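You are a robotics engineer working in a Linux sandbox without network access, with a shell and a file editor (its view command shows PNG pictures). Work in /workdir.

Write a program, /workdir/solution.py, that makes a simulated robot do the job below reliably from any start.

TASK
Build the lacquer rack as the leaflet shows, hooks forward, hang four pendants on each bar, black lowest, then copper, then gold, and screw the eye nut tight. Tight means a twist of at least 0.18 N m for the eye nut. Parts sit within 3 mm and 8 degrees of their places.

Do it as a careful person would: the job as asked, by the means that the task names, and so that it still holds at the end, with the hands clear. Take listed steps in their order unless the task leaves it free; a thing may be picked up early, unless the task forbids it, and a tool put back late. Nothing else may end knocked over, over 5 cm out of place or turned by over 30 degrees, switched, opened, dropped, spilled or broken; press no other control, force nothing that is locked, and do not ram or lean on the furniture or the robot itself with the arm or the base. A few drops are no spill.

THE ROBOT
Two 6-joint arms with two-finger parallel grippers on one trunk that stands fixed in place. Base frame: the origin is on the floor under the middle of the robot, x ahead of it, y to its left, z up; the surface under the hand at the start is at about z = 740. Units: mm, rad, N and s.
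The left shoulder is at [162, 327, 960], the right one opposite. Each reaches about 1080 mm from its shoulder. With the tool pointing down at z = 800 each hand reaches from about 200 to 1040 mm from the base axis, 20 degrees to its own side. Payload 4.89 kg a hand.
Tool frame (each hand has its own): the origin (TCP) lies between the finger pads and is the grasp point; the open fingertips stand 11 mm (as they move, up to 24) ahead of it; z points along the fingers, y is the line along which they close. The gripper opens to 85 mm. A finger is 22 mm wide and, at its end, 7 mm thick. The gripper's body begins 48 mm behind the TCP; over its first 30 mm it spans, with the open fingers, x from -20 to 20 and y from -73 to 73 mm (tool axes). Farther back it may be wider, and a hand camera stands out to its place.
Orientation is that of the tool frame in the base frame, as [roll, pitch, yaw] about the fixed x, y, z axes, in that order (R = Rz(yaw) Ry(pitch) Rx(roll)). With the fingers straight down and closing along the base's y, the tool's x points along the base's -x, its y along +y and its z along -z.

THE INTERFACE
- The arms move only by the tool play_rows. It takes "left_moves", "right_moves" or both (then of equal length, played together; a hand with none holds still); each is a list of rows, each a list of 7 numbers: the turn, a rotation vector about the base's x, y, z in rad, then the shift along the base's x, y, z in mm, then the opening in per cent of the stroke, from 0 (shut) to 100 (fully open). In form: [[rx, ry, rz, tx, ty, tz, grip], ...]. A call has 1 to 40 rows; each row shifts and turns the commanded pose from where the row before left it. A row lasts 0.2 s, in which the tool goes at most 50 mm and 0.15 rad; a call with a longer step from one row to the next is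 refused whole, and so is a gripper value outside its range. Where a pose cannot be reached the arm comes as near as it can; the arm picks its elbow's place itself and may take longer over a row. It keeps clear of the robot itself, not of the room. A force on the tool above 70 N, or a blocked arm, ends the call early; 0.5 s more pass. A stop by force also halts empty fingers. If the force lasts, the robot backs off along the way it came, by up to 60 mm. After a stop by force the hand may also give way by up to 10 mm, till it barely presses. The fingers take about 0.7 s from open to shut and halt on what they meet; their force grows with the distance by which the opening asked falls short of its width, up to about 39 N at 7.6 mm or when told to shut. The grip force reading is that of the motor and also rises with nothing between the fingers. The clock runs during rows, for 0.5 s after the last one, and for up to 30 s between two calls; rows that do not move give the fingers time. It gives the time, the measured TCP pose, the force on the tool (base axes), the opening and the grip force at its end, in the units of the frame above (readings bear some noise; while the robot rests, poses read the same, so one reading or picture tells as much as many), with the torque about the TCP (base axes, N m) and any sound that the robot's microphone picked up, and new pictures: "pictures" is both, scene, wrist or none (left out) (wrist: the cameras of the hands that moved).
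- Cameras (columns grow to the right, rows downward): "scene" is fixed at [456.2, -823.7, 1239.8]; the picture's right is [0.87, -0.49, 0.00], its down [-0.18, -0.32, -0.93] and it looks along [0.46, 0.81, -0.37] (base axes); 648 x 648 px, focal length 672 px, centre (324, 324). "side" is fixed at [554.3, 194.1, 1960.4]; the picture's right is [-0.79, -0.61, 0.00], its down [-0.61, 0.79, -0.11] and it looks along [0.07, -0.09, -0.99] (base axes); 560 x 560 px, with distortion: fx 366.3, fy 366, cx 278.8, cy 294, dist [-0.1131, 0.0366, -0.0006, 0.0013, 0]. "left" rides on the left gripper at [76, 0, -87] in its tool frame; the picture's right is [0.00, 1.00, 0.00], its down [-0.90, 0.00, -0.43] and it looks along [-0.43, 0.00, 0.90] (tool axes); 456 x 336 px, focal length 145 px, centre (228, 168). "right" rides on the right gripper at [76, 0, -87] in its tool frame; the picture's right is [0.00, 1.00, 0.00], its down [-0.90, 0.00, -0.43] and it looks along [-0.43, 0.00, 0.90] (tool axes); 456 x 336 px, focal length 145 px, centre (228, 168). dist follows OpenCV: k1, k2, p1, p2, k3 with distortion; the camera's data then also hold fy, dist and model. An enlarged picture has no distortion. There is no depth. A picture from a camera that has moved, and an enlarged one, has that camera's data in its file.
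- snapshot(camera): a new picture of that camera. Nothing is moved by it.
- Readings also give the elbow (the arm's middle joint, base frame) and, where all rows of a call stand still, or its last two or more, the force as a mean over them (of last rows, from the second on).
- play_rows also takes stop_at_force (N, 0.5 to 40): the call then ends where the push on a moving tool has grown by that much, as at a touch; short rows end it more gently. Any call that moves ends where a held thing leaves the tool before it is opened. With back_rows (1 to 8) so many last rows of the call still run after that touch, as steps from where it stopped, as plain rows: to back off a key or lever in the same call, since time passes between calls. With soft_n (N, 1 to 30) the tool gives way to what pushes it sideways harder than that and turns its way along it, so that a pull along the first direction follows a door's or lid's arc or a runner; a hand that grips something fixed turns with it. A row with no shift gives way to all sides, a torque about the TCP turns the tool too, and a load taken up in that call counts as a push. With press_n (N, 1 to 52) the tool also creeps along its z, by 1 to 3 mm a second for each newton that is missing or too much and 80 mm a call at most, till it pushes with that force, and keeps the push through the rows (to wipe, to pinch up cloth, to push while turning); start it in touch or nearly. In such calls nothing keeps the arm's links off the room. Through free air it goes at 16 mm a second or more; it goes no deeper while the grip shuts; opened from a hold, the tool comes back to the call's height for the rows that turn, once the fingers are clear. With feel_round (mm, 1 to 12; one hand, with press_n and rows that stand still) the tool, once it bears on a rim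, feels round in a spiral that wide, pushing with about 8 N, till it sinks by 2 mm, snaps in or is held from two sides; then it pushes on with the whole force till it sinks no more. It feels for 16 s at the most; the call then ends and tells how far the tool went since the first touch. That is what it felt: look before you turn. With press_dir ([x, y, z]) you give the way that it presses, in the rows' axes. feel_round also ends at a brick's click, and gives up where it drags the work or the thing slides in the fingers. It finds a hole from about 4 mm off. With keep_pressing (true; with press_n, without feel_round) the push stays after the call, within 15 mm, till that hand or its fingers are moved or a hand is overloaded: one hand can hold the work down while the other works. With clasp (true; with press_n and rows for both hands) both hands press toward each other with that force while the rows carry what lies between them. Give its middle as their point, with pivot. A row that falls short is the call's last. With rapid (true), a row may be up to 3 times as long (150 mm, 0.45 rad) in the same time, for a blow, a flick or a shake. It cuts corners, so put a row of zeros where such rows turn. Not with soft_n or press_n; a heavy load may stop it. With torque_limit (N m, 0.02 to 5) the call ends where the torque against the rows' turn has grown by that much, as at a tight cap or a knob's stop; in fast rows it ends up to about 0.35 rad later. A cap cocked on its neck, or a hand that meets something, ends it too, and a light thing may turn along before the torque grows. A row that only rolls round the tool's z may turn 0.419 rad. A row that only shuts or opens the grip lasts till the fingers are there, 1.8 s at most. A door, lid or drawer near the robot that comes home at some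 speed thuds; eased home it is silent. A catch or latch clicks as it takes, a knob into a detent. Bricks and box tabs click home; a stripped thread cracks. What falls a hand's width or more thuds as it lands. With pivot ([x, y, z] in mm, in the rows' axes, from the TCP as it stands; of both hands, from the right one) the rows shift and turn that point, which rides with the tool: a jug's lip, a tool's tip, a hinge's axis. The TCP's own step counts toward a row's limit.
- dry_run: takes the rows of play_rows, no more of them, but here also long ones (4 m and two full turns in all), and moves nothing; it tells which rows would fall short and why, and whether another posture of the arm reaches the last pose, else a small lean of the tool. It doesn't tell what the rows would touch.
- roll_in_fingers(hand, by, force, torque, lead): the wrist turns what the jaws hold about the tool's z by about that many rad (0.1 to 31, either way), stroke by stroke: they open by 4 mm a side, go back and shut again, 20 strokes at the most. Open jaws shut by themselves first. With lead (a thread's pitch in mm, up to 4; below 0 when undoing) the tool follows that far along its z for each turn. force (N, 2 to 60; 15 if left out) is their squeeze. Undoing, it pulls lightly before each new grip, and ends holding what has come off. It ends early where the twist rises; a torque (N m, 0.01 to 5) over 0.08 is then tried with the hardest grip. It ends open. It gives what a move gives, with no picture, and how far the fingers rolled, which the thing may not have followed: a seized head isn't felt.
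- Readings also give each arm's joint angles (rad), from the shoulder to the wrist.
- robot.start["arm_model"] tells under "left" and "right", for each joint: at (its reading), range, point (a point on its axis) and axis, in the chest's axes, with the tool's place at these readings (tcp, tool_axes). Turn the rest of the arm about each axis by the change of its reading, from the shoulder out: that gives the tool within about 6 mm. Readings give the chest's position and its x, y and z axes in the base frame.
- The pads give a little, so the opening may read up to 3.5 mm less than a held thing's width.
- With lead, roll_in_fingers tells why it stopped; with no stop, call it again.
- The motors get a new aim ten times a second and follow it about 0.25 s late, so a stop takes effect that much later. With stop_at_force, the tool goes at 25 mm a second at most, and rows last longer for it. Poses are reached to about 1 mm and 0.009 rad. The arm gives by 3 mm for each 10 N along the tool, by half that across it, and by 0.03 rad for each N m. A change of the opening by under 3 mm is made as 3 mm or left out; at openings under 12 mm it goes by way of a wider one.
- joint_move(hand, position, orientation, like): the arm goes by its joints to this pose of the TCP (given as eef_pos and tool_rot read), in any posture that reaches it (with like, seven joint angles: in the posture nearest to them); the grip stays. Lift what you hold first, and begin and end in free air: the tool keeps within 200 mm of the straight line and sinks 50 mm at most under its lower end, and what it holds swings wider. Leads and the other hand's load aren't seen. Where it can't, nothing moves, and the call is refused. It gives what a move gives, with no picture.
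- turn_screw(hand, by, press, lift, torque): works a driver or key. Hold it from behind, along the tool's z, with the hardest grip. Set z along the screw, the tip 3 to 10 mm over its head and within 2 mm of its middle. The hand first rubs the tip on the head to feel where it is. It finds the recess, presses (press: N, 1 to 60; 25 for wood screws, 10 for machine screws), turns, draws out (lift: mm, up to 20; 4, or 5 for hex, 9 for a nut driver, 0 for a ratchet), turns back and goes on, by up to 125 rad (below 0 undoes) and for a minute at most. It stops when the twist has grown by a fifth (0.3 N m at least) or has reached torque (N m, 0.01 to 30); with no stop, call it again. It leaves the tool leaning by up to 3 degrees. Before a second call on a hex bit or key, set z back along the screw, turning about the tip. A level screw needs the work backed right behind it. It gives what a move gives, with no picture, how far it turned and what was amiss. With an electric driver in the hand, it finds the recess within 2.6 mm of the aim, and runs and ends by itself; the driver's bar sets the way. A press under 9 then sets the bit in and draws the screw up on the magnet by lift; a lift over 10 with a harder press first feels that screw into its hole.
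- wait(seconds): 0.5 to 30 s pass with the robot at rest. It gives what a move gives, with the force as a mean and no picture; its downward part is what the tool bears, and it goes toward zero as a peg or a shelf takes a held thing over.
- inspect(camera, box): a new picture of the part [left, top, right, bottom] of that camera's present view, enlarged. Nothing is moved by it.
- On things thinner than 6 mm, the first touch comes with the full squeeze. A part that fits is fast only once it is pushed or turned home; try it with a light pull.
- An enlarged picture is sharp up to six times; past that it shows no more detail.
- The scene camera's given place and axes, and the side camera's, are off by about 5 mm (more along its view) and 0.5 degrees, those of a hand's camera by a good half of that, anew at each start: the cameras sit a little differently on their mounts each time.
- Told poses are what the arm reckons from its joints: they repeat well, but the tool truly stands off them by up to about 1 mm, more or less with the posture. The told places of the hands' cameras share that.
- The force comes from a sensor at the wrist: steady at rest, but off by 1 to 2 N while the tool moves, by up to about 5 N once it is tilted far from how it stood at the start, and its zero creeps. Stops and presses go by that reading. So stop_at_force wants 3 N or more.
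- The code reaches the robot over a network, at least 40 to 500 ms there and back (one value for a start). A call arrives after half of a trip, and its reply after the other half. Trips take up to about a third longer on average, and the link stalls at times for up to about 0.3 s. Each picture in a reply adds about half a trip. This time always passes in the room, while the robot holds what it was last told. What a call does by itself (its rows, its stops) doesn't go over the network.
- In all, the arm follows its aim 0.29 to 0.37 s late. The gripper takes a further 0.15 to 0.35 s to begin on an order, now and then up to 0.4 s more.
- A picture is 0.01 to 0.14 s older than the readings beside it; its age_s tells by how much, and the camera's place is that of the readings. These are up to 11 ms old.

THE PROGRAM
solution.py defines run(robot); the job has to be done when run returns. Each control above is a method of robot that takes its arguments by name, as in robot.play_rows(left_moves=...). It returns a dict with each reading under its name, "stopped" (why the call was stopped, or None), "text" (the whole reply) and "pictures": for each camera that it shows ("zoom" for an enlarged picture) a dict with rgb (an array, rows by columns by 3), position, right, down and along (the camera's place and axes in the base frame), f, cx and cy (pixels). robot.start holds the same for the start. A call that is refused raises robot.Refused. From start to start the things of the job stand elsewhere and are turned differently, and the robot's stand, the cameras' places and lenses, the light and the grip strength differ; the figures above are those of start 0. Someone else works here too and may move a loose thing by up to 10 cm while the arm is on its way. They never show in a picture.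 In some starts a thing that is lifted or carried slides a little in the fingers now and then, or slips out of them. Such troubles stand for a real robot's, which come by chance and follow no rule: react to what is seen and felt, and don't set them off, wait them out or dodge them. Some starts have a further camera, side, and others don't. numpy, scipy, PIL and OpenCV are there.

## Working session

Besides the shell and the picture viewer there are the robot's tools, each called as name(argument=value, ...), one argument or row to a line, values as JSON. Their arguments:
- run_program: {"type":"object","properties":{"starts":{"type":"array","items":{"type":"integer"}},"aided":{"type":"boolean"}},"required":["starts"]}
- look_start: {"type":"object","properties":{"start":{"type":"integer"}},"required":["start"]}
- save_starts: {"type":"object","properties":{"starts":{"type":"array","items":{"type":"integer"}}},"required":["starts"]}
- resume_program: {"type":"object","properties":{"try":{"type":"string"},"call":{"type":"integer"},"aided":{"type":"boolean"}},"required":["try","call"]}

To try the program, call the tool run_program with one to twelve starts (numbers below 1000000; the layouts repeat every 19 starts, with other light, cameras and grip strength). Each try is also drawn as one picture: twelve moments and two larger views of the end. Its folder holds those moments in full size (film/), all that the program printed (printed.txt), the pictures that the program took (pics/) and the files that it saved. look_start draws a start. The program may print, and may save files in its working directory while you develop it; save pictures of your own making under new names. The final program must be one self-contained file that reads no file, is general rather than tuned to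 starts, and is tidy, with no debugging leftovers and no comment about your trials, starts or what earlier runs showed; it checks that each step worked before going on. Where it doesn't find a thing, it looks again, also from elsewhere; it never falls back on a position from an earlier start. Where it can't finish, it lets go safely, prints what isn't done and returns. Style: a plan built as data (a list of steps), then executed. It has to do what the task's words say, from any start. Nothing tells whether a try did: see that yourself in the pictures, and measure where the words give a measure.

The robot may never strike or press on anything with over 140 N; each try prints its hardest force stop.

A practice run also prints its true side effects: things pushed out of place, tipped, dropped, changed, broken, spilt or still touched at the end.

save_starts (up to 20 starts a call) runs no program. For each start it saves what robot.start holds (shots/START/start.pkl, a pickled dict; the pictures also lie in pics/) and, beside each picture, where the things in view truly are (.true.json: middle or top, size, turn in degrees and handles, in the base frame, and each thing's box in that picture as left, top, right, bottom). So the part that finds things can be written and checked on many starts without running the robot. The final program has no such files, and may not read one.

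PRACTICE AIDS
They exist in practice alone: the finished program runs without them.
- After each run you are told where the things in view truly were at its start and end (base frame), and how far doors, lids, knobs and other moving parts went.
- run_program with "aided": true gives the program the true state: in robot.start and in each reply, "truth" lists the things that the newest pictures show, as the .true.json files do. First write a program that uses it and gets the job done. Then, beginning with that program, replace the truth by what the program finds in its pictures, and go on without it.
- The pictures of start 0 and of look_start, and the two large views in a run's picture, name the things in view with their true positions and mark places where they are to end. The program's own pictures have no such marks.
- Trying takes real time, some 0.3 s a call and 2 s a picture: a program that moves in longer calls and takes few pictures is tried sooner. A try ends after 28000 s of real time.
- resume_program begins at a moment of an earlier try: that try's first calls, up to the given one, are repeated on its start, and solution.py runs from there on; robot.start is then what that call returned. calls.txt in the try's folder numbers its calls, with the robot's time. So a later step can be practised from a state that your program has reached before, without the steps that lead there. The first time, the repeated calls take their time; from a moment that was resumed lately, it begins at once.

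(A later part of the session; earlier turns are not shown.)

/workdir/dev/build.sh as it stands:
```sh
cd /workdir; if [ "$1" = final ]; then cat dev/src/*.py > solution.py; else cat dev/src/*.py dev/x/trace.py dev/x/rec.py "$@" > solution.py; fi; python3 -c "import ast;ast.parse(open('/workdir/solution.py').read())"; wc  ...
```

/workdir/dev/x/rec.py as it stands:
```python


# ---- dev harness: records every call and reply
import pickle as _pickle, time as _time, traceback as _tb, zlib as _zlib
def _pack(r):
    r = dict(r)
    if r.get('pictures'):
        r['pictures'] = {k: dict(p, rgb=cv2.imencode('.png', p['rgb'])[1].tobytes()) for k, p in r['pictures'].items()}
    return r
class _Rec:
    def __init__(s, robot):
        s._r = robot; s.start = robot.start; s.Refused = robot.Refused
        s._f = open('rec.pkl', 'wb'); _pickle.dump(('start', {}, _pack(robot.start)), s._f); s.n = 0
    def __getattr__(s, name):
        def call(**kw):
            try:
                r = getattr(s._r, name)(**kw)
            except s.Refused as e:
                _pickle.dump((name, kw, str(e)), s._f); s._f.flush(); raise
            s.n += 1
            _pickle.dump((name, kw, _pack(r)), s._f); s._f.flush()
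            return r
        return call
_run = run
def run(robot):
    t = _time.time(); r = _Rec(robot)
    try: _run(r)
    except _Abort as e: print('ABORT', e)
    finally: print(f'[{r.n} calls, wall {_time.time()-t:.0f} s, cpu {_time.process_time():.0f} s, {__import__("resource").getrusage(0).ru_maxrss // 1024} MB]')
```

```bash
cd /workdir && sed -n 1,300p dev/src/80_job.py
```

```text
# ---------------------------------------------------------------- the job

TIGHT = 0.28
TRIES = 12
# How far a thing may be from its seat and still count as seated, in the form of `freedoms`.
PLAY = {"sleeve": dict(x=1.5, y=1.5, z=1.5), "bar": dict(x=0.7, y=0.7, z=1.5, rx=1, rz=1),
        "pendant": dict(x=1.5, y=1.5, z=2.5, rx=2, ry=3, rz=4), "nut": dict(x=0.7, y=0.7, z=3)}


class Job:
    """Carries out the steps of the plan."""

    def __init__(self, robot):
        readings = dict(robot.start)
        self.arms = {hand: Arm(robot, hand, readings) for hand in HANDS}
        self.world, self.surveys = World(), 0
        self.carrying = None   # the move whose thing is in a hand
        self.begun = {}        # kind and colour for each seat to which a thing has been taken
        self.tight = False

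    # ------------------------------------------------ getting about

    def space(self, hand, without=None):
        return Space(self.world, hand, self.arms[OTHER[hand]].pose, without)

    def travel(self, arm, goal, opening=None, first=(), move=None):
        """Takes a free way to a pose after some fixed first poses, with the thing of a move in the hand or empty.

        Where the only way brushes the clutter, the hand feels its way along it."""
        gap = arm.gap if opening is None else opening
        load, start = move and Load(move.thing.shape, move.held), (arm.pose, *first)[-1]
        for world, margin in (self.world, TRAVEL_ROOM), (self.world, TRAVEL_ROOM / 3), (self.world.pared, TRAVEL_ROOM):
            space = Space(world, arm.hand, self.arms[OTHER[arm.hand]].pose, move and move.thing)
            if way := space.route(start, goal, gap, load, margin):
                break
        else:
            raise Trouble(f"there is no free way for the {arm.hand} hand")
        if opening is not None:
            arm.opening = opening
        if world is self.world:
            arm.go([*first, *way])
        elif arm.feel([*first, *way], 12):
            raise Trouble(f"the {arm.hand} hand has met something")

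    def park(self, hand):
        arm = self.arms[hand]
        if np.linalg.norm(arm.pose.p - home(hand).p) > 15:
            try:
                self.travel(arm, home(hand))
            except Trouble:
                self.back_out(arm)
                self.travel(arm, home(hand))

    def back_out(self, arm):
        """Feels a way out for a hand that has no planned one."""
        space, here = self.space(arm.hand), arm.pose
        shifts = [80 * (Z + X), 80 * (Z + SIDE[arm.hand] * Y), 120 * Z, -100 * here.R[:, 2]]
        arm.feel([here + max(shifts, key=lambda shift: space.along([here + shift / 4, here + shift], arm.gap))], 10)

    def move_both(self, poses):
        rows = {hand: self.arms[hand].rows([poses[hand]]) for hand in HANDS}
        length = max(map(len, rows.values()))
        moves = {f"{hand}_moves": rows[hand] + [self.arms[hand].row()] * (length - len(rows[hand])) for hand in HANDS}
        if stopped := self.arms["left"].call("play_rows", **moves):
            raise Trouble(f"the hands didn't get to their lookouts: {stopped}")

    # ------------------------------------------------ looking

    def survey(self):
        """Views of the whole bench by both hands, from other places each time."""
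        shift = LOOKOUT_SHIFTS[self.surveys % len(LOOKOUT_SHIFTS)]
        self.surveys += 1
        views = {hand: [] for hand in HANDS}
        for arm in self.arms.values():
            arm.opening = STROKE
        for place in LOOKOUTS:
            self.move_both({hand: lookout(hand, place, shift) for hand in HANDS})
            for hand, arm in self.arms.items():
                if arm.calibration < 0.75:
                    arm.calibrate()
                views[hand].append(arm.view((85, 0, 370, 210)))
        for place in LOOKOUTS[-2], LOOKOUTS[0]:
            self.move_both({hand: lookout(hand, place) for hand in HANDS})
        for hand, arm in self.arms.items():
            arm.bench = bench_colour(views[hand])
            for view in views[hand]:
                view.camera, view.bench = view.hand_pose @ arm.mount, arm.bench
        return views["left"] + views["right"]

    def see_resting(self, arm, thing, spread=3.0):
        """Measures a thing that rests on the bench or in its slot, and tells whether it is there."""
        in_slot, others = self.world.slot_of(thing), self.world.around(thing)
        free = slot_freedoms(thing.pose) if in_slot else resting_freedoms(thing.kind, thing.pose, spread)
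        views = [arm.look_at(thing, 10 + 2 * spread)]
        found = fit(thing.shape, thing.colour, thing.pose, views, free, others)
        if thing.kind == "pendant" and not in_slot:
            found = clearly_best(found, best_spin(views, thing.kind, thing.colour, found.pose, free / 2, others))
        if thing.kind == "nut" and found.match < GOOD_MATCH:
            free = resting_freedoms("nut", thing.pose, spread, tilted=thing.pose.R[2, 2] < 0.9)
            for rolled in (thing.pose @ Pose(R=turn(Z, roll)) for roll in (0, -35, 35)):
                found = clearly_best(found, fit(thing.shape, thing.colour, rolled, views, free, others))
        # Before a background of its own colour a thing matches poorly; that will do where the place is borne out.
        borne_out = np.linalg.norm(replace(thing, pose=found.pose).middle - thing.middle) < 4
        if found.match >= FAIR_MATCH:
            thing.pose = found.pose
            if thing.kind == "nut":
                self.world.settle(thing)
        return found.match >= (POOR_MATCH if borne_out or thing.kind == "pendant" else FAIR_MATCH)

    def see_held(self, move):
        """Measures where a thing sits between the fingers now; it may have slid."""
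        arm, thing = self.arms[move.hand], move.thing
        if not self.holds(move):
            raise Trouble(f"the {thing.name} has left the fingers")
        thing.pose = arm.pose @ move.held
        views, others = [arm.look_at(thing, 16)], self.world.around(thing)
        free = sliding = freedoms(arm.pose.R, x=1.5, z=1.5, ry=2.5)
        if thing.kind in ROUND_AXIS:
            free = np.vstack([free, freedoms(thing.pose.R, **{"r" + ROUND_AXIS[thing.kind]: 3})])
        found = clearly_best(fit(thing.shape, thing.colour, thing.pose, views, free, others),
                             fit(thing.shape, thing.colour, thing.pose, views, 3 * free, others))
        if thing.kind == "pendant":
            found = clearly_best(found, best_spin(views, thing.kind, thing.colour, found.pose, sliding, others))
        if found.match >= POOR_MATCH:
            thing.pose, move.held = found.pose, arm.pose.inverse() @ found.pose

    def see_post(self, arm, thing):
        """How far the post's top stands from where it is believed to be."""
        foot = self.world.foot
        view = arm.look(foot.pose @ box((-8, 8), (-8, 8), (POST_TOP - 25, STUD_TOP)))
        others = [(other.shape, other.pose) for other in {thing, *self.world.rack} - {foot}]
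        across = unit(np.cross(Z, foot.pose.p - view.camera.p))
        free = np.array([np.r_[1.5 * across, 0, 0, 0], np.r_[0.7 * Z, 0, 0, 0]])
        found = fit(SHAPES["post"], "steel", foot.pose, [view], free, others)
        return (found.pose.p - foot.pose.p) * (1, 1, 0) * (found.match > 0.25)

    def see_seated(self, thing, seat, views, least):
        """Enters a thing in the rack if the views show it at a seat, and takes it off if they show it gone."""
        pose = self.world.foot.pose @ seat
        fitter = functools.partial(best_spin, views, "nut", "gold", pose) if thing.kind == "nut" else \
            functools.partial(fit, thing.shape, thing.colour, pose, views)
        thing.pose = pose
        found = fitter(freedoms(pose.R, **PLAY[thing.kind]), self.world.around(thing))
        thing.sure = found.match >= least or bool(thing.seat) and found.count < 40
        thing.pose, thing.seat = (found.pose, seat) if thing.sure else (pose, None)
        return thing.sure

    def examine(self, suspect):
        """Enters a thing as it lies, if one is seen at a suspect's place or can be made out from there."""
        for _ in range(3):
            thing = self.world.identify(self.view_round(suspect), suspect)
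            if thing is None:
                break
            if np.linalg.norm(thing.middle - suspect.middle) < 35:
                self.world.things.append(thing)
                return True
            suspect = thing
        return False

    def look_for(self, part, views):
        """Examines the places where a missing part may be, those first that have been searched least."""
        world = self.world
        suspects = world.suspects(views, *part)
        for _ in range(min(len(suspects), 8)):
            suspect = min(suspects, key=world.searches)
            if self.examine(suspect):
                world.map_clutter(views)
                if part not in world.lacking():
                    return
            world.searched.append(suspect)

    def view_round(self, suspect):
        """Close views of a suspect's place from three sides."""
        world, place = self.world, vec(*suspect.middle[:2], TABLE + 22)
        others, choices = world.around(suspect), {hand: [] for hand in HANDS}
        for hand in HANDS:
            space = Space(world, hand, home(OTHER[hand]))
            for yaw, lean, distance in itertools.product(range(-150, 151, 30), (0, 15, 35), (110, 180)):
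                pose = backed(Pose(place, tool(yaw, lean)), distance)
                if space.room(pose, STROKE) >= TRAVEL_ROOM:
                    eye, spots = (pose @ NOMINAL_MOUNT).p, place + circle(15, count=6)
                    hidden = np.any([shape.hides(at, eye, spots) for shape, at in others] + [[False] * 6], 0)
                    cost = 60 * hidden.mean() + lean / 3 + distance / 8 + abs(yaw) / 20
                    choices[hand].append((cost, eye - place, pose))
        hand = max(HANDS, key=lambda hand: sum(cost < 45 for cost, *_ in choices[hand]) + 0.01 * len(choices[hand]))
        arm, views = self.arms[hand], []
        self.park(OTHER[hand])
        for _ in range(3 if choices[hand] else 0):
            rays = [view.camera.p - place for view in views]
            costs = [cost - min([45] + [angle(eye, ray) for ray in rays]) for cost, eye, _ in choices[hand]]
            *_, pose = choices[hand][np.argmin(costs)]
            self.travel(arm, pose, STROKE)
            views.append(arm.look(np.vstack([place + circle(85), suspect.pose @ suspect.shape.corners])))
        return views

    def measure_rack(self, spread=2.0):
        """Measures the foot and its post from both sides."""
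        foot, whole, close = self.world.foot, [], []
        for hand in sorted(HANDS, key=lambda hand: np.linalg.norm(self.arms[hand].pose.p - foot.pose.p)):
            arm, top = self.arms[hand], foot.pose @ box((-8, 8), (-8, 8), (POST_TOP - 30, STUD_TOP))
            self.park(OTHER[hand])
            self.travel(arm, backed(Pose(top.mean(0) + 45 * Z, tool(-45 * SIDE[hand], 30)), 70), 60)
            whole.append(arm.look(foot.pose @ foot.shape.corners, 10 + 2 * spread))
            close.append(arm.look(top, 10 + 2 * spread))
        stack = [(thing.shape, thing.pose) for thing in self.world.rack if thing is not foot]
        found = fit(foot.shape, foot.colour, foot.pose, whole, freedoms(x=spread, y=spread, rz=spread / 2), stack)
        post = fit(SHAPES["post"], "steel", found.pose, close, freedoms(x=1, y=1), stack)
        if found.match < 0.5:
            raise Trouble("the foot isn't where it should be")
        self.world.shift_rack(post.pose if post.match > 0.25 else found.pose)

    def view_rack(self):
        """A view of the whole rack by each hand, from the side."""
        foot, views = self.world.foot.pose, []
        for hand in HANDS:
            arm, space = self.arms[hand], Space(self.world, hand, home(OTHER[hand]))
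            yaws = [-SIDE[hand] * yaw for yaw in range(-30, 100, 10)]
            yaws.sort(key=lambda yaw: abs(yaw + 45 * SIDE[hand]) / 100 - abs(turn(Z, yaw)[:, 0] @ foot.R[:, 0]))
            poses = [Pose(foot.p + turn(Z, yaw) @ (-120, 0, 270), tool(yaw, 45)) for yaw in yaws]
            if pose := next((pose for pose in poses if space.room(pose, STROKE) >= TRAVEL_ROOM), None):
                self.park(OTHER[hand])
                self.travel(arm, pose, STROKE)
                views.append(arm.look(foot @ box((0, 20), (-140, 140), (PLATE_TOP, STUD_TOP))))
        return views

    def see_rack(self):
        """Looks at the seats where a thing may have come off, or on unchecked, and names what isn't there."""
        gone, views = [], self.view_rack() if self.begun else []
        for seat, (kind, colour) in self.begun.items():
            known = next((thing for thing in self.world.rack if thing.seat is seat), None)
            if not known or kind == "pendant" or kind == "nut" and not self.tight:
                thing = known or Thing(kind, colour, seat)
                if not self.see_seated(thing, seat, views, FAIR_MATCH):
                    gone.append(thing.name)
                elif not known:
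                    self.world.things.append(thing)
        return gone

    # ------------------------------------------------ picking up and putting down

    def holds(self, move):
        gap, width = self.arms[move.hand].gap, move.grip.width
        return abs(gap - width) < 3.5 if width else gap > 4

    def approach(self, move):
        """Brings the hand before a thing and measures it. Gives the tool's pose for the grip."""
        arm, thing = self.arms[move.hand], move.thing
        self.park(OTHER[move.hand])
        thing.pose, thing.sure = thing.pose @ move.twin, False
        planned = thing.pose
        self.world.tried.append(planned @ move.grip.pose)
        self.travel(arm, backed(planned @ move.grip.pose, APPROACH), move.grip.opening)
        if not self.see_resting(arm, thing):
            raise Trouble(f"the {thing.name} isn't where it was")
        if max(angle(was, now) for was, now in zip(planned.R.T, thing.pose.R.T)) > 15:
            thing.sure = True
            self.world.tried.pop()
            raise Replan
        return thing.pose @ move.grip.pose

    def pick(self, move):
        arm, thing, grip = self.arms[move.hand], move.thing, move.grip
        at = self.approach(move)
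        for way in [backed(at, APPROACH - 25), at], [at]:
            arm.feel(way + [at + -grip.sink * Z] * bool(grip.sink), 10)
            if arrived := np.linalg.norm(arm.pose.p - at.p) < 2.5 + grip.sink:
                arm.set_opening(0)
                break
        if not arrived or not self.holds(move):
            arm.set_opening(grip.opening)
            arm.go([backed(at, APPROACH)], 0.5)
            raise Trouble(f"the fingers {'missed' if arrived else 'met something before'} the {thing.name}")
        move.held = grip.pose.inverse() + (at.p - arm.pose.p) @ at.R * (1, 0, 1)
        move.origin, self.carrying = thing.pose, move

    def carry(self, move, pose):
        arm = self.arms[move.hand]
        lift = max(0.0, move.origin.p[2] + move.lift - (arm.pose @ move.held).p[2])
        self.travel(arm, pose @ move.held.inverse(), first=[arm.pose + lift * Z] * bool(lift), move=move)

    def let_go(self, move):
        arm = self.arms[move.hand]
        move.thing.pose = arm.pose @ move.held
        arm.set_opening(move.grip.opening)
        self.carrying = None

    def set_down(self, move, pose):
        """Carries a thing to a pose on the bench or in a slot, and leaves it there."""
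        arm, at = self.arms[move.hand], pose @ move.held.inverse()
        self.carry(move, pose + max(move.lift, 20) * Z)
        arm.feel([at + -1.5 * Z], 10)
        if arm.pose.p[2] > at.p[2] + 8:
            arm.press(8, feel_round=4, press_dir=[0, 0, -1])
        arm.go([arm.pose + 0.7 * Z])
        self.let_go(move)
        arm.go([backed(arm.pose, APPROACH)])

    def see_moved(self, move):
```

```bash
cd /workdir && sed -n 301,600p dev/src/80_job.py
```

```text
        """Measures a thing that has been left on the bench."""
        arm, thing = self.arms[move.hand], move.thing
        thing.pose = move.target
        self.world.settle(thing)
        thing.sure = thing.kind != "nut" and self.see_resting(arm, thing, 4)
        if not thing.sure:
            self.world.things.remove(thing)
            if not self.examine(thing):
                raise Trouble(f"the {thing.name} didn't stay where it was put")

    def bring_nearer(self, things, seat=None):
        """Moves one of some things, or else what blocks it, to where it is easier to take. Tells whether it could."""
        middles = cKDTree([thing.middle for thing in things])
        beside = [other for other in self.world.loose if other not in things and not self.world.slot_of(other)
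                  and middles.query(other.pose @ other.shape.skin)[0].min() < 100]
        ways = (things, seat, (), False), (beside, None, things, False), (things, seat, (), True)
        for (group, goal, avoid, snug), level in itertools.product(ways, (1, 2, 3)):
            for thing in sorted(group, key=lambda thing: thing.pose.p[0]):
                if move := Planner(self.world, thing, goal).relocation(level, avoid, snug):
                    self.pick(move)
                    self.set_down(move, move.target)
                    self.see_moved(move)
                    return True
        return False

    # ------------------------------------------------ fitting things to the rack

    def aim(self, move, aside):
        """Brings a thing near the stud and measures both. Gives the tool's poses over the stud and at the seat."""
        over, seat = way_in(move.thing.kind, move.target)
        self.carry(move, over + aside)
        self.see_held(move)
        shift = self.see_post(self.arms[move.hand], move.thing)
        return (over + shift) @ move.held.inverse(), (seat + shift) @ move.held.inverse()

    def thread(self, move):
        """Slides a sleeve or a bar down the post, or else takes it up again and tells so."""
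        arm, thing = self.arms[move.hand], move.thing
        over, seat = self.aim(move, move.target.R @ (-24, 0, 6) if thing.kind == "bar" else 3 * Z)
        arm.go([over + 2 * Z], 0.4)
        here = over
        for _ in range(3):
            arm.feel([here, Pose((*here.p[:2], seat.p[2] - 3), here.R)], 15)
            if arm.pose.p[2] < min(seat.p[2] + 9, over.p[2] - 24):
                self.let_go(move)
                arm.go([way_out(thing.kind, arm.pose)])
                return True
            if arm.pose.p[2] > over.p[2] - 28:
                arm.press(10, feel_round=4, press_dir=[0, 0, -1])
            here = arm.pose + -Z
        arm.go([Pose((*arm.pose.p[:2], over.p[2] + 20), arm.pose.R)], 0.2)
        return False

    def hang(self, move):
        """Hangs a pendant on its hook, or else backs off and tells so."""
        arm, foot = self.arms[move.hand], self.world.foot.pose
        bars = [thing for thing in self.world.rack if thing.kind == "bar"]
        bar = min(bars, key=lambda bar: abs(bar.pose.p[2] - move.target.p[2]))
        bar.pose = foot @ bar.seat
        hook = bar.pose.inverse() @ move.target
        self.carry(move, way_in("pendant", move.target)[0])
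        self.see_held(move)
        view = arm.look(bar.pose @ hook @ box((-25, 15), (-90, 90), (10, 26)))
        free = freedoms(bar.pose.R, rx=1.5, rz=0.5, y=0.5)
        found = fit(bar.shape, bar.colour, bar.pose, [view], free, self.world.around(bar))
        if found.match >= FAIR_MATCH:
            bar.pose = found.pose
        path = [pose @ move.held.inverse() for pose in way_in("pendant", Pose((bar.pose @ hook).p, move.target.R))]
        askew = angle(move.thing.pose.R[:, 2], Z)
        if askew > 35 or askew > 10 and self.space(move.hand, move.thing).along(path, move.grip.width) < 0:
            move.origin = move.origin @ Pose(R=move.target.R.T @ move.thing.pose.R)
            raise Trouble(f"the {move.thing.name} sits askew in the fingers")
        arm.feel(path, 8, 0.12)
        if np.linalg.norm(arm.pose.p - path[-1].p) > 5:
            arm.go([pose for pose in path[:0:-1] if pose.p[2] > arm.pose.p[2]] + path[:1], 0.2)
            return False
        self.let_go(move)
        arm.go([way_out("pendant", arm.pose)], 0.6)
        return True

    def screw(self, move):
        """Sets the nut on the stud and turns it down, or else takes it up again and tells so."""
        arm = self.arms[move.hand]
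        over, _ = self.aim(move, 4 * Z - 16 * (move.target @ move.held.inverse()).R[:, 0])
        arm.go([over + -2 * Z], 0.3)
        for feeling in {}, dict(feel_round=4):
            arm.press(8, **feeling)
            if arm.pose.p[2] < over.p[2] - 7:
                self.wind(move)
                return True
        arm.go([over + 10 * Z], 0.3)
        return False

    def wind(self, move):
        """Turns the nut till the twist rises, and lets it go."""
        arm, self.carrying = self.arms[move.hand], None
        for _ in range(8):
            if stopped := arm.call("roll_in_fingers", hand=move.hand, by=31, lead=1, torque=TIGHT, force=20):
                break
        self.let_go(move)
        self.tight = "twist" in (stopped or "") and move.thing.pose.p[2] < move.target.p[2] + 3
        arm.go([backed(arm.pose, APPROACH)])

    # ------------------------------------------------ steps

    def withdraw(self):
        """Puts back what a hand still holds, and takes both hands to where they wait."""
        if move := self.carrying:
            self.arms[move.hand].set_opening(0)
            if self.holds(move) and move.thing.kind != "foot":
                with contextlib.suppress(Trouble):
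                    self.set_down(move, move.origin)
                    move.thing.sure = bool(self.world.slot_of(move.thing))
            if self.carrying:
                self.let_go(move)
        for hand in HANDS:
            self.park(hand)
        return True

    def take_stock(self):
        """Empties the hands and finds out where everything is."""
        world = self.world
        if self.surveys:
            self.withdraw()
        views = self.survey()
        if world.is_read:
            world.follow_foot(views)
            if world.rack:
                self.measure_rack(3)
                self.see_rack()
            world.review(views)
            world.map_clutter(views)
        else:
            world.read(views)
            if world.lacking():
                views += self.survey()
                world.read(views)
            if not world.is_read:
                raise Trouble("the foot or the stands aren't in sight")
        for part in world.lacking():
            self.look_for(part, views)
        return True

    def clear_site(self):
        space = self.world.work_space
        in_the_way = [thing for thing in self.world.loose if space.distance(thing.pose @ thing.shape.skin) < 8]
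        return not (in_the_way and self.bring_nearer(in_the_way))

    def fetch_foot(self):
        """Slides the foot to the site. It is heavy, so it is held low on its post and hardly leaves the bench."""
        foot, site = self.world.foot, self.world.site
        if np.linalg.norm(foot.pose.p - site.p) < 35:
            if not foot.seat:
                self.measure_rack(8)
            foot.seat, foot.sure = Pose(), True
            return True
        move = Planner(self.world, foot, site).direct()
        if move is None:
            raise Trouble("no grip on the foot is free")
        self.pick(move)
        arm, lift = self.arms[move.hand], move.lift * Z
        there = arm.pose + (site.p - foot.pose.p)
        if stopped := arm.play(arm.rows([arm.pose + lift, there + lift], 0.17)):
            raise Trouble(f"the foot doesn't come along: {stopped}")
        arm.feel([Pose((*arm.pose.p[:2], there.p[2]), arm.pose.R)], 20)
        self.let_go(move)
        foot.pose = Pose((*foot.pose.p[:2], TABLE), site.R)
        arm.go([backed(arm.pose, APPROACH)])
        return False

    def lay_out(self):
        """Brings the parts nearer that an arm couldn't reach past the growing rack."""
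        far = [thing for thing in self.world.loose if thing.kind in ("bar", "nut")
               and not Planner(self.world, thing).handy(thing.pose, least=6)]
        return not (far and self.bring_nearer(far))

    def fit_part(self, kind, colour, seat):
        if any(thing.seat is seat for thing in self.world.things):
            return True
        loose = [thing for thing in self.world.loose if thing.part == (kind, colour)]
        if not loose:
            raise Trouble(f"no loose {kind} is in sight")
        target = self.world.foot.pose @ seat
        moves = [move for thing in loose if (move := Planner(self.world, thing, target).direct())]
        move = max(moves, key=lambda move: move.score, default=None)
        if (move is None or move.tries > 2) and self.bring_nearer(loose, target):
            return False
        if move is None:
            for thing in loose:
                thing.sure = False
            raise Trouble(f"no grip on the {loose[0].name} is free")
        thing, fitter = move.thing, {"pendant": self.hang, "nut": self.screw}.get(kind, self.thread)
        self.pick(move)
        self.begun[seat] = kind, colour
        if not any(fitter(move) for _ in range(3)):
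            raise Trouble(f"the {thing.name} doesn't go on")
        if self.tight:
            thing.seat, thing.sure = seat, True
        elif not self.see_seated(thing, seat, [self.arms[move.hand].look_at(thing, 20)], POOR_MATCH):
            raise Trouble(f"the {thing.name} isn't seen in its place")
        return True

    def tighten(self):
        """Takes the nut on the stud again if it hasn't come tight yet."""
        if self.tight:
            return True
        nut = next(thing for thing in self.world.rack if thing.kind == "nut")
        picks = Planner(self.world, nut).best_picks(GRIPS["nut"][0])
        if not picks:
            raise Trouble("no grip on the nut is free")
        move = replace(picks[0], target=self.world.foot.pose @ nut.seat)
        self.pick(move)
        self.wind(move)
        if not self.tight:
            raise Trouble("the nut hasn't come tight")
        return True

    def check_rack(self):
        if gone := self.see_rack():
            raise Trouble(f"not seen on the rack: {', '.join(gone)}")
        return True


@dataclass(eq=False)
class Step:
    what: str
    action: object     # a method of Job; it tells whether the step is done, or has only come nearer
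    arguments: tuple = ()
    needed: bool = True   # false for a step that only makes later ones easier


def make_plan():
    plan = [Step("find the parts", Job.take_stock),
            Step("clear the foot's way", Job.clear_site, needed=False),
            Step("slide the foot within reach", Job.fetch_foot),
            Step("clear the bench round the foot", Job.clear_site, needed=False)]
    height = PLATE_TOP
    for tier, colour in enumerate(("black", "copper", "gold"), 1):
        plan.append(Step("lay the far parts within reach", Job.lay_out, needed=False))
        plan.append(Step(f"sleeve {tier}", Job.fit_part, ("sleeve", "white", Pose(height * Z))))
        height += SLEEVE_LENGTH
        plan.append(Step(f"bar {tier}", Job.fit_part, ("bar", "green", Pose(height * Z))))
        plan += [Step(f"{colour} pendant {number}", Job.fit_part, ("pendant", colour, Pose(HUNG + (0, y, height))))
                 for number, y in enumerate(HOOKS, 1)]
        height += HUB_HEIGHT
    return plan + [Step("eye nut", Job.fit_part, ("nut", "gold", Pose(height * Z))),
                   Step("tighten the nut", Job.tighten),
                   Step("check the rack", Job.check_rack),
                   Step("hands clear", Job.withdraw)]


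def carry_out(job, plan):
    """Works through the plan, from its top again after any trouble, and gives the steps that stay undone."""
    tries, position = collections.Counter(), 0
    while position < len(plan):
        step = plan[position]
        if tries[step] >= TRIES and step.needed:
            with contextlib.suppress(Trouble):
                job.withdraw()
            break
        try:
            if tries[step] >= TRIES or step.action(job, *step.arguments):
                position += 1
                continue
        except Replan:
            pass
        except (Trouble, ValueError, LookupError) as trouble:
            print(f"{step.what}: {trouble}")
            position = 0
        tries[step] += 1
    return plan[position:]


def run(robot):
    undone = carry_out(Job(robot), make_plan())
    print("Not done: " + ", ".join(step.what for step in undone) if undone else "The rack is built.")
```

```bash
cd /workdir && bash dev/build.sh && cat dev/x/trace.py | head -70
```

```text
2336 solution.py


# ---- dev harness: logs fits and moves to trace.txt
_T = open('trace.txt', 'w'); _S = dict(job=None, troubles=0, quiet=False)
def _log(*a):
    j = _S['job']; arm = j.arms['left']
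    print(f"[{arm.robot.n} {arm.readings['time']:.0f}s]", *a, file=_T, flush=True)
def _f(v, d=1): return '(' + ','.join(f'{x:.{d}f}' for x in v) + ')'
_init = Job.__init__
def _new_init(self, robot): _init(self, robot); _S['job'] = self
Job.__init__ = _new_init
_fit = fit
def fit(shape, colour, pose, views, free, others=(), **kw):
    r = _fit(shape, colour, pose, views, free, others, **kw)
    if not _S['quiet']:
        import sys
        kind = [k for k, s in SHAPES.items() if s is shape]; d = pose.step_to(r.pose)
        who = sys._getframe(1).f_code.co_name; who = sys._getframe(2).f_code.co_name if who == 'refit' else who
        _log('  fit', who, kind[0] if kind else '?', f'm{r.match:.2f} e{r.extra:.2f} n{r.count}', 'd', _f(d[:3]), _f(np.degrees(d[3:])), 'at', _f(r.pose.p), f'{heading(r.pose.R[:, 0]):.1f}')
    return r
def _hush(owner, name, tell):
    old = getattr(owner, name) if owner else globals()[name]
    def new(*a, **k):
        was, _S['quiet'] = _S['quiet'], True
        try: r = old(*a, **k)
        finally: _S['quiet'] = was
        if not was: _log(name, tell(r, *a))
        return r
    setattr(owner, name, new) if owner else globals().update({name: new})
def _tell(t): return f"{t.name[:6]}{_f(t.middle, 0)}up{_f(t.pose.R[2], 2)}"
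def _fitted(r): return f"m{r.match:.2f}/{r.worst:.2f} n{r.count} at {_f(r.pose.p)} up{_f(r.pose.R[2], 2)}"
_hush(World, 'read', lambda r, w, *a: (' '.join(t.name[:6] + _f(t.pose.p[:2], 0) for t in w.things if t.kind not in ('pendant', 'stand')), w.lacking()))
_hush(World, 'review', lambda r, w, *a: w.lacking())
_hush(World, 'follow_foot', lambda r, w, *a: _f(w.foot.pose.p))
_hush(World, 'suspects', lambda r, w, *a: ' '.join(map(_tell, r)))
_hush(None, 'search_fallen', lambda r, *a: ' | '.join(map(_fitted, r[:2])))
_hush(None, 'best_spin', lambda r, *a: _fitted(r))
def _dump(owner, name):
    old = getattr(owner, name)
    def new(w, views, *a):
        import pickle
        P = lambda p: p and (p.p, p.R); T = lambda t: (t.kind, t.colour, P(t.pose), P(t.seat), t.sure)
        pickle.dump((list(map(T, w.things)), list(map(T, w.lost)), np.packbits(w.bench), {c: np.packbits(d) for c, d in w.decoys.items()}, w.clutter.astype('f4'), w.elbow_room.astype('f4'),
                     [T(x) if isinstance(x, Thing) else x for x in a]), open(f"{name}{_S['job'].arms['left'].robot.n}.pkl", 'wb'))
        return old(w, views, *a)
    setattr(owner, name, new)
_dump(World, 'identify'); _dump(World, 'suspects'); _dump(World, 'map_clutter') if 0 else None
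_examine = Job.examine
def _new_examine(self, suspect):
    _log('EXAMINE', _tell(suspect)); r = _examine(self, suspect); _log('  ->', _tell(self.world.things[-1]) if r else 'nothing'); return r
Job.examine = _new_examine
_carry_out = carry_out
def carry_out(job, plan):
    import traceback
    def guard(action):
        def guarded(*a):
            try: return action(*a)
            except Trouble: raise
            except Replan: _log('REPLAN'); raise
            except Exception:
                _log('CRASH', traceback.format_exc()); Trouble('crash'); raise
        return guarded
    for step in plan: step.action = guard(step.action)
    return _carry_out(job, plan)
_pick = Job.approach
def _new_pick(self, move):
    t = move.thing; at = t.pose @ move.twin @ move.grip.pose
    _log('PICK', t.name, _f(t.pose.p, 0), move.hand, f'w{move.grip.width} lean{angle(at.R[:, 2], -Z):.0f}>{heading(at.R[:, 2]):.0f} s{move.score:.0f}', '->', _f(move.target.p, 0), 'up', _f(move.target.R[2], 2))
    return _pick(self, move)
Job.approach = _new_pick
```

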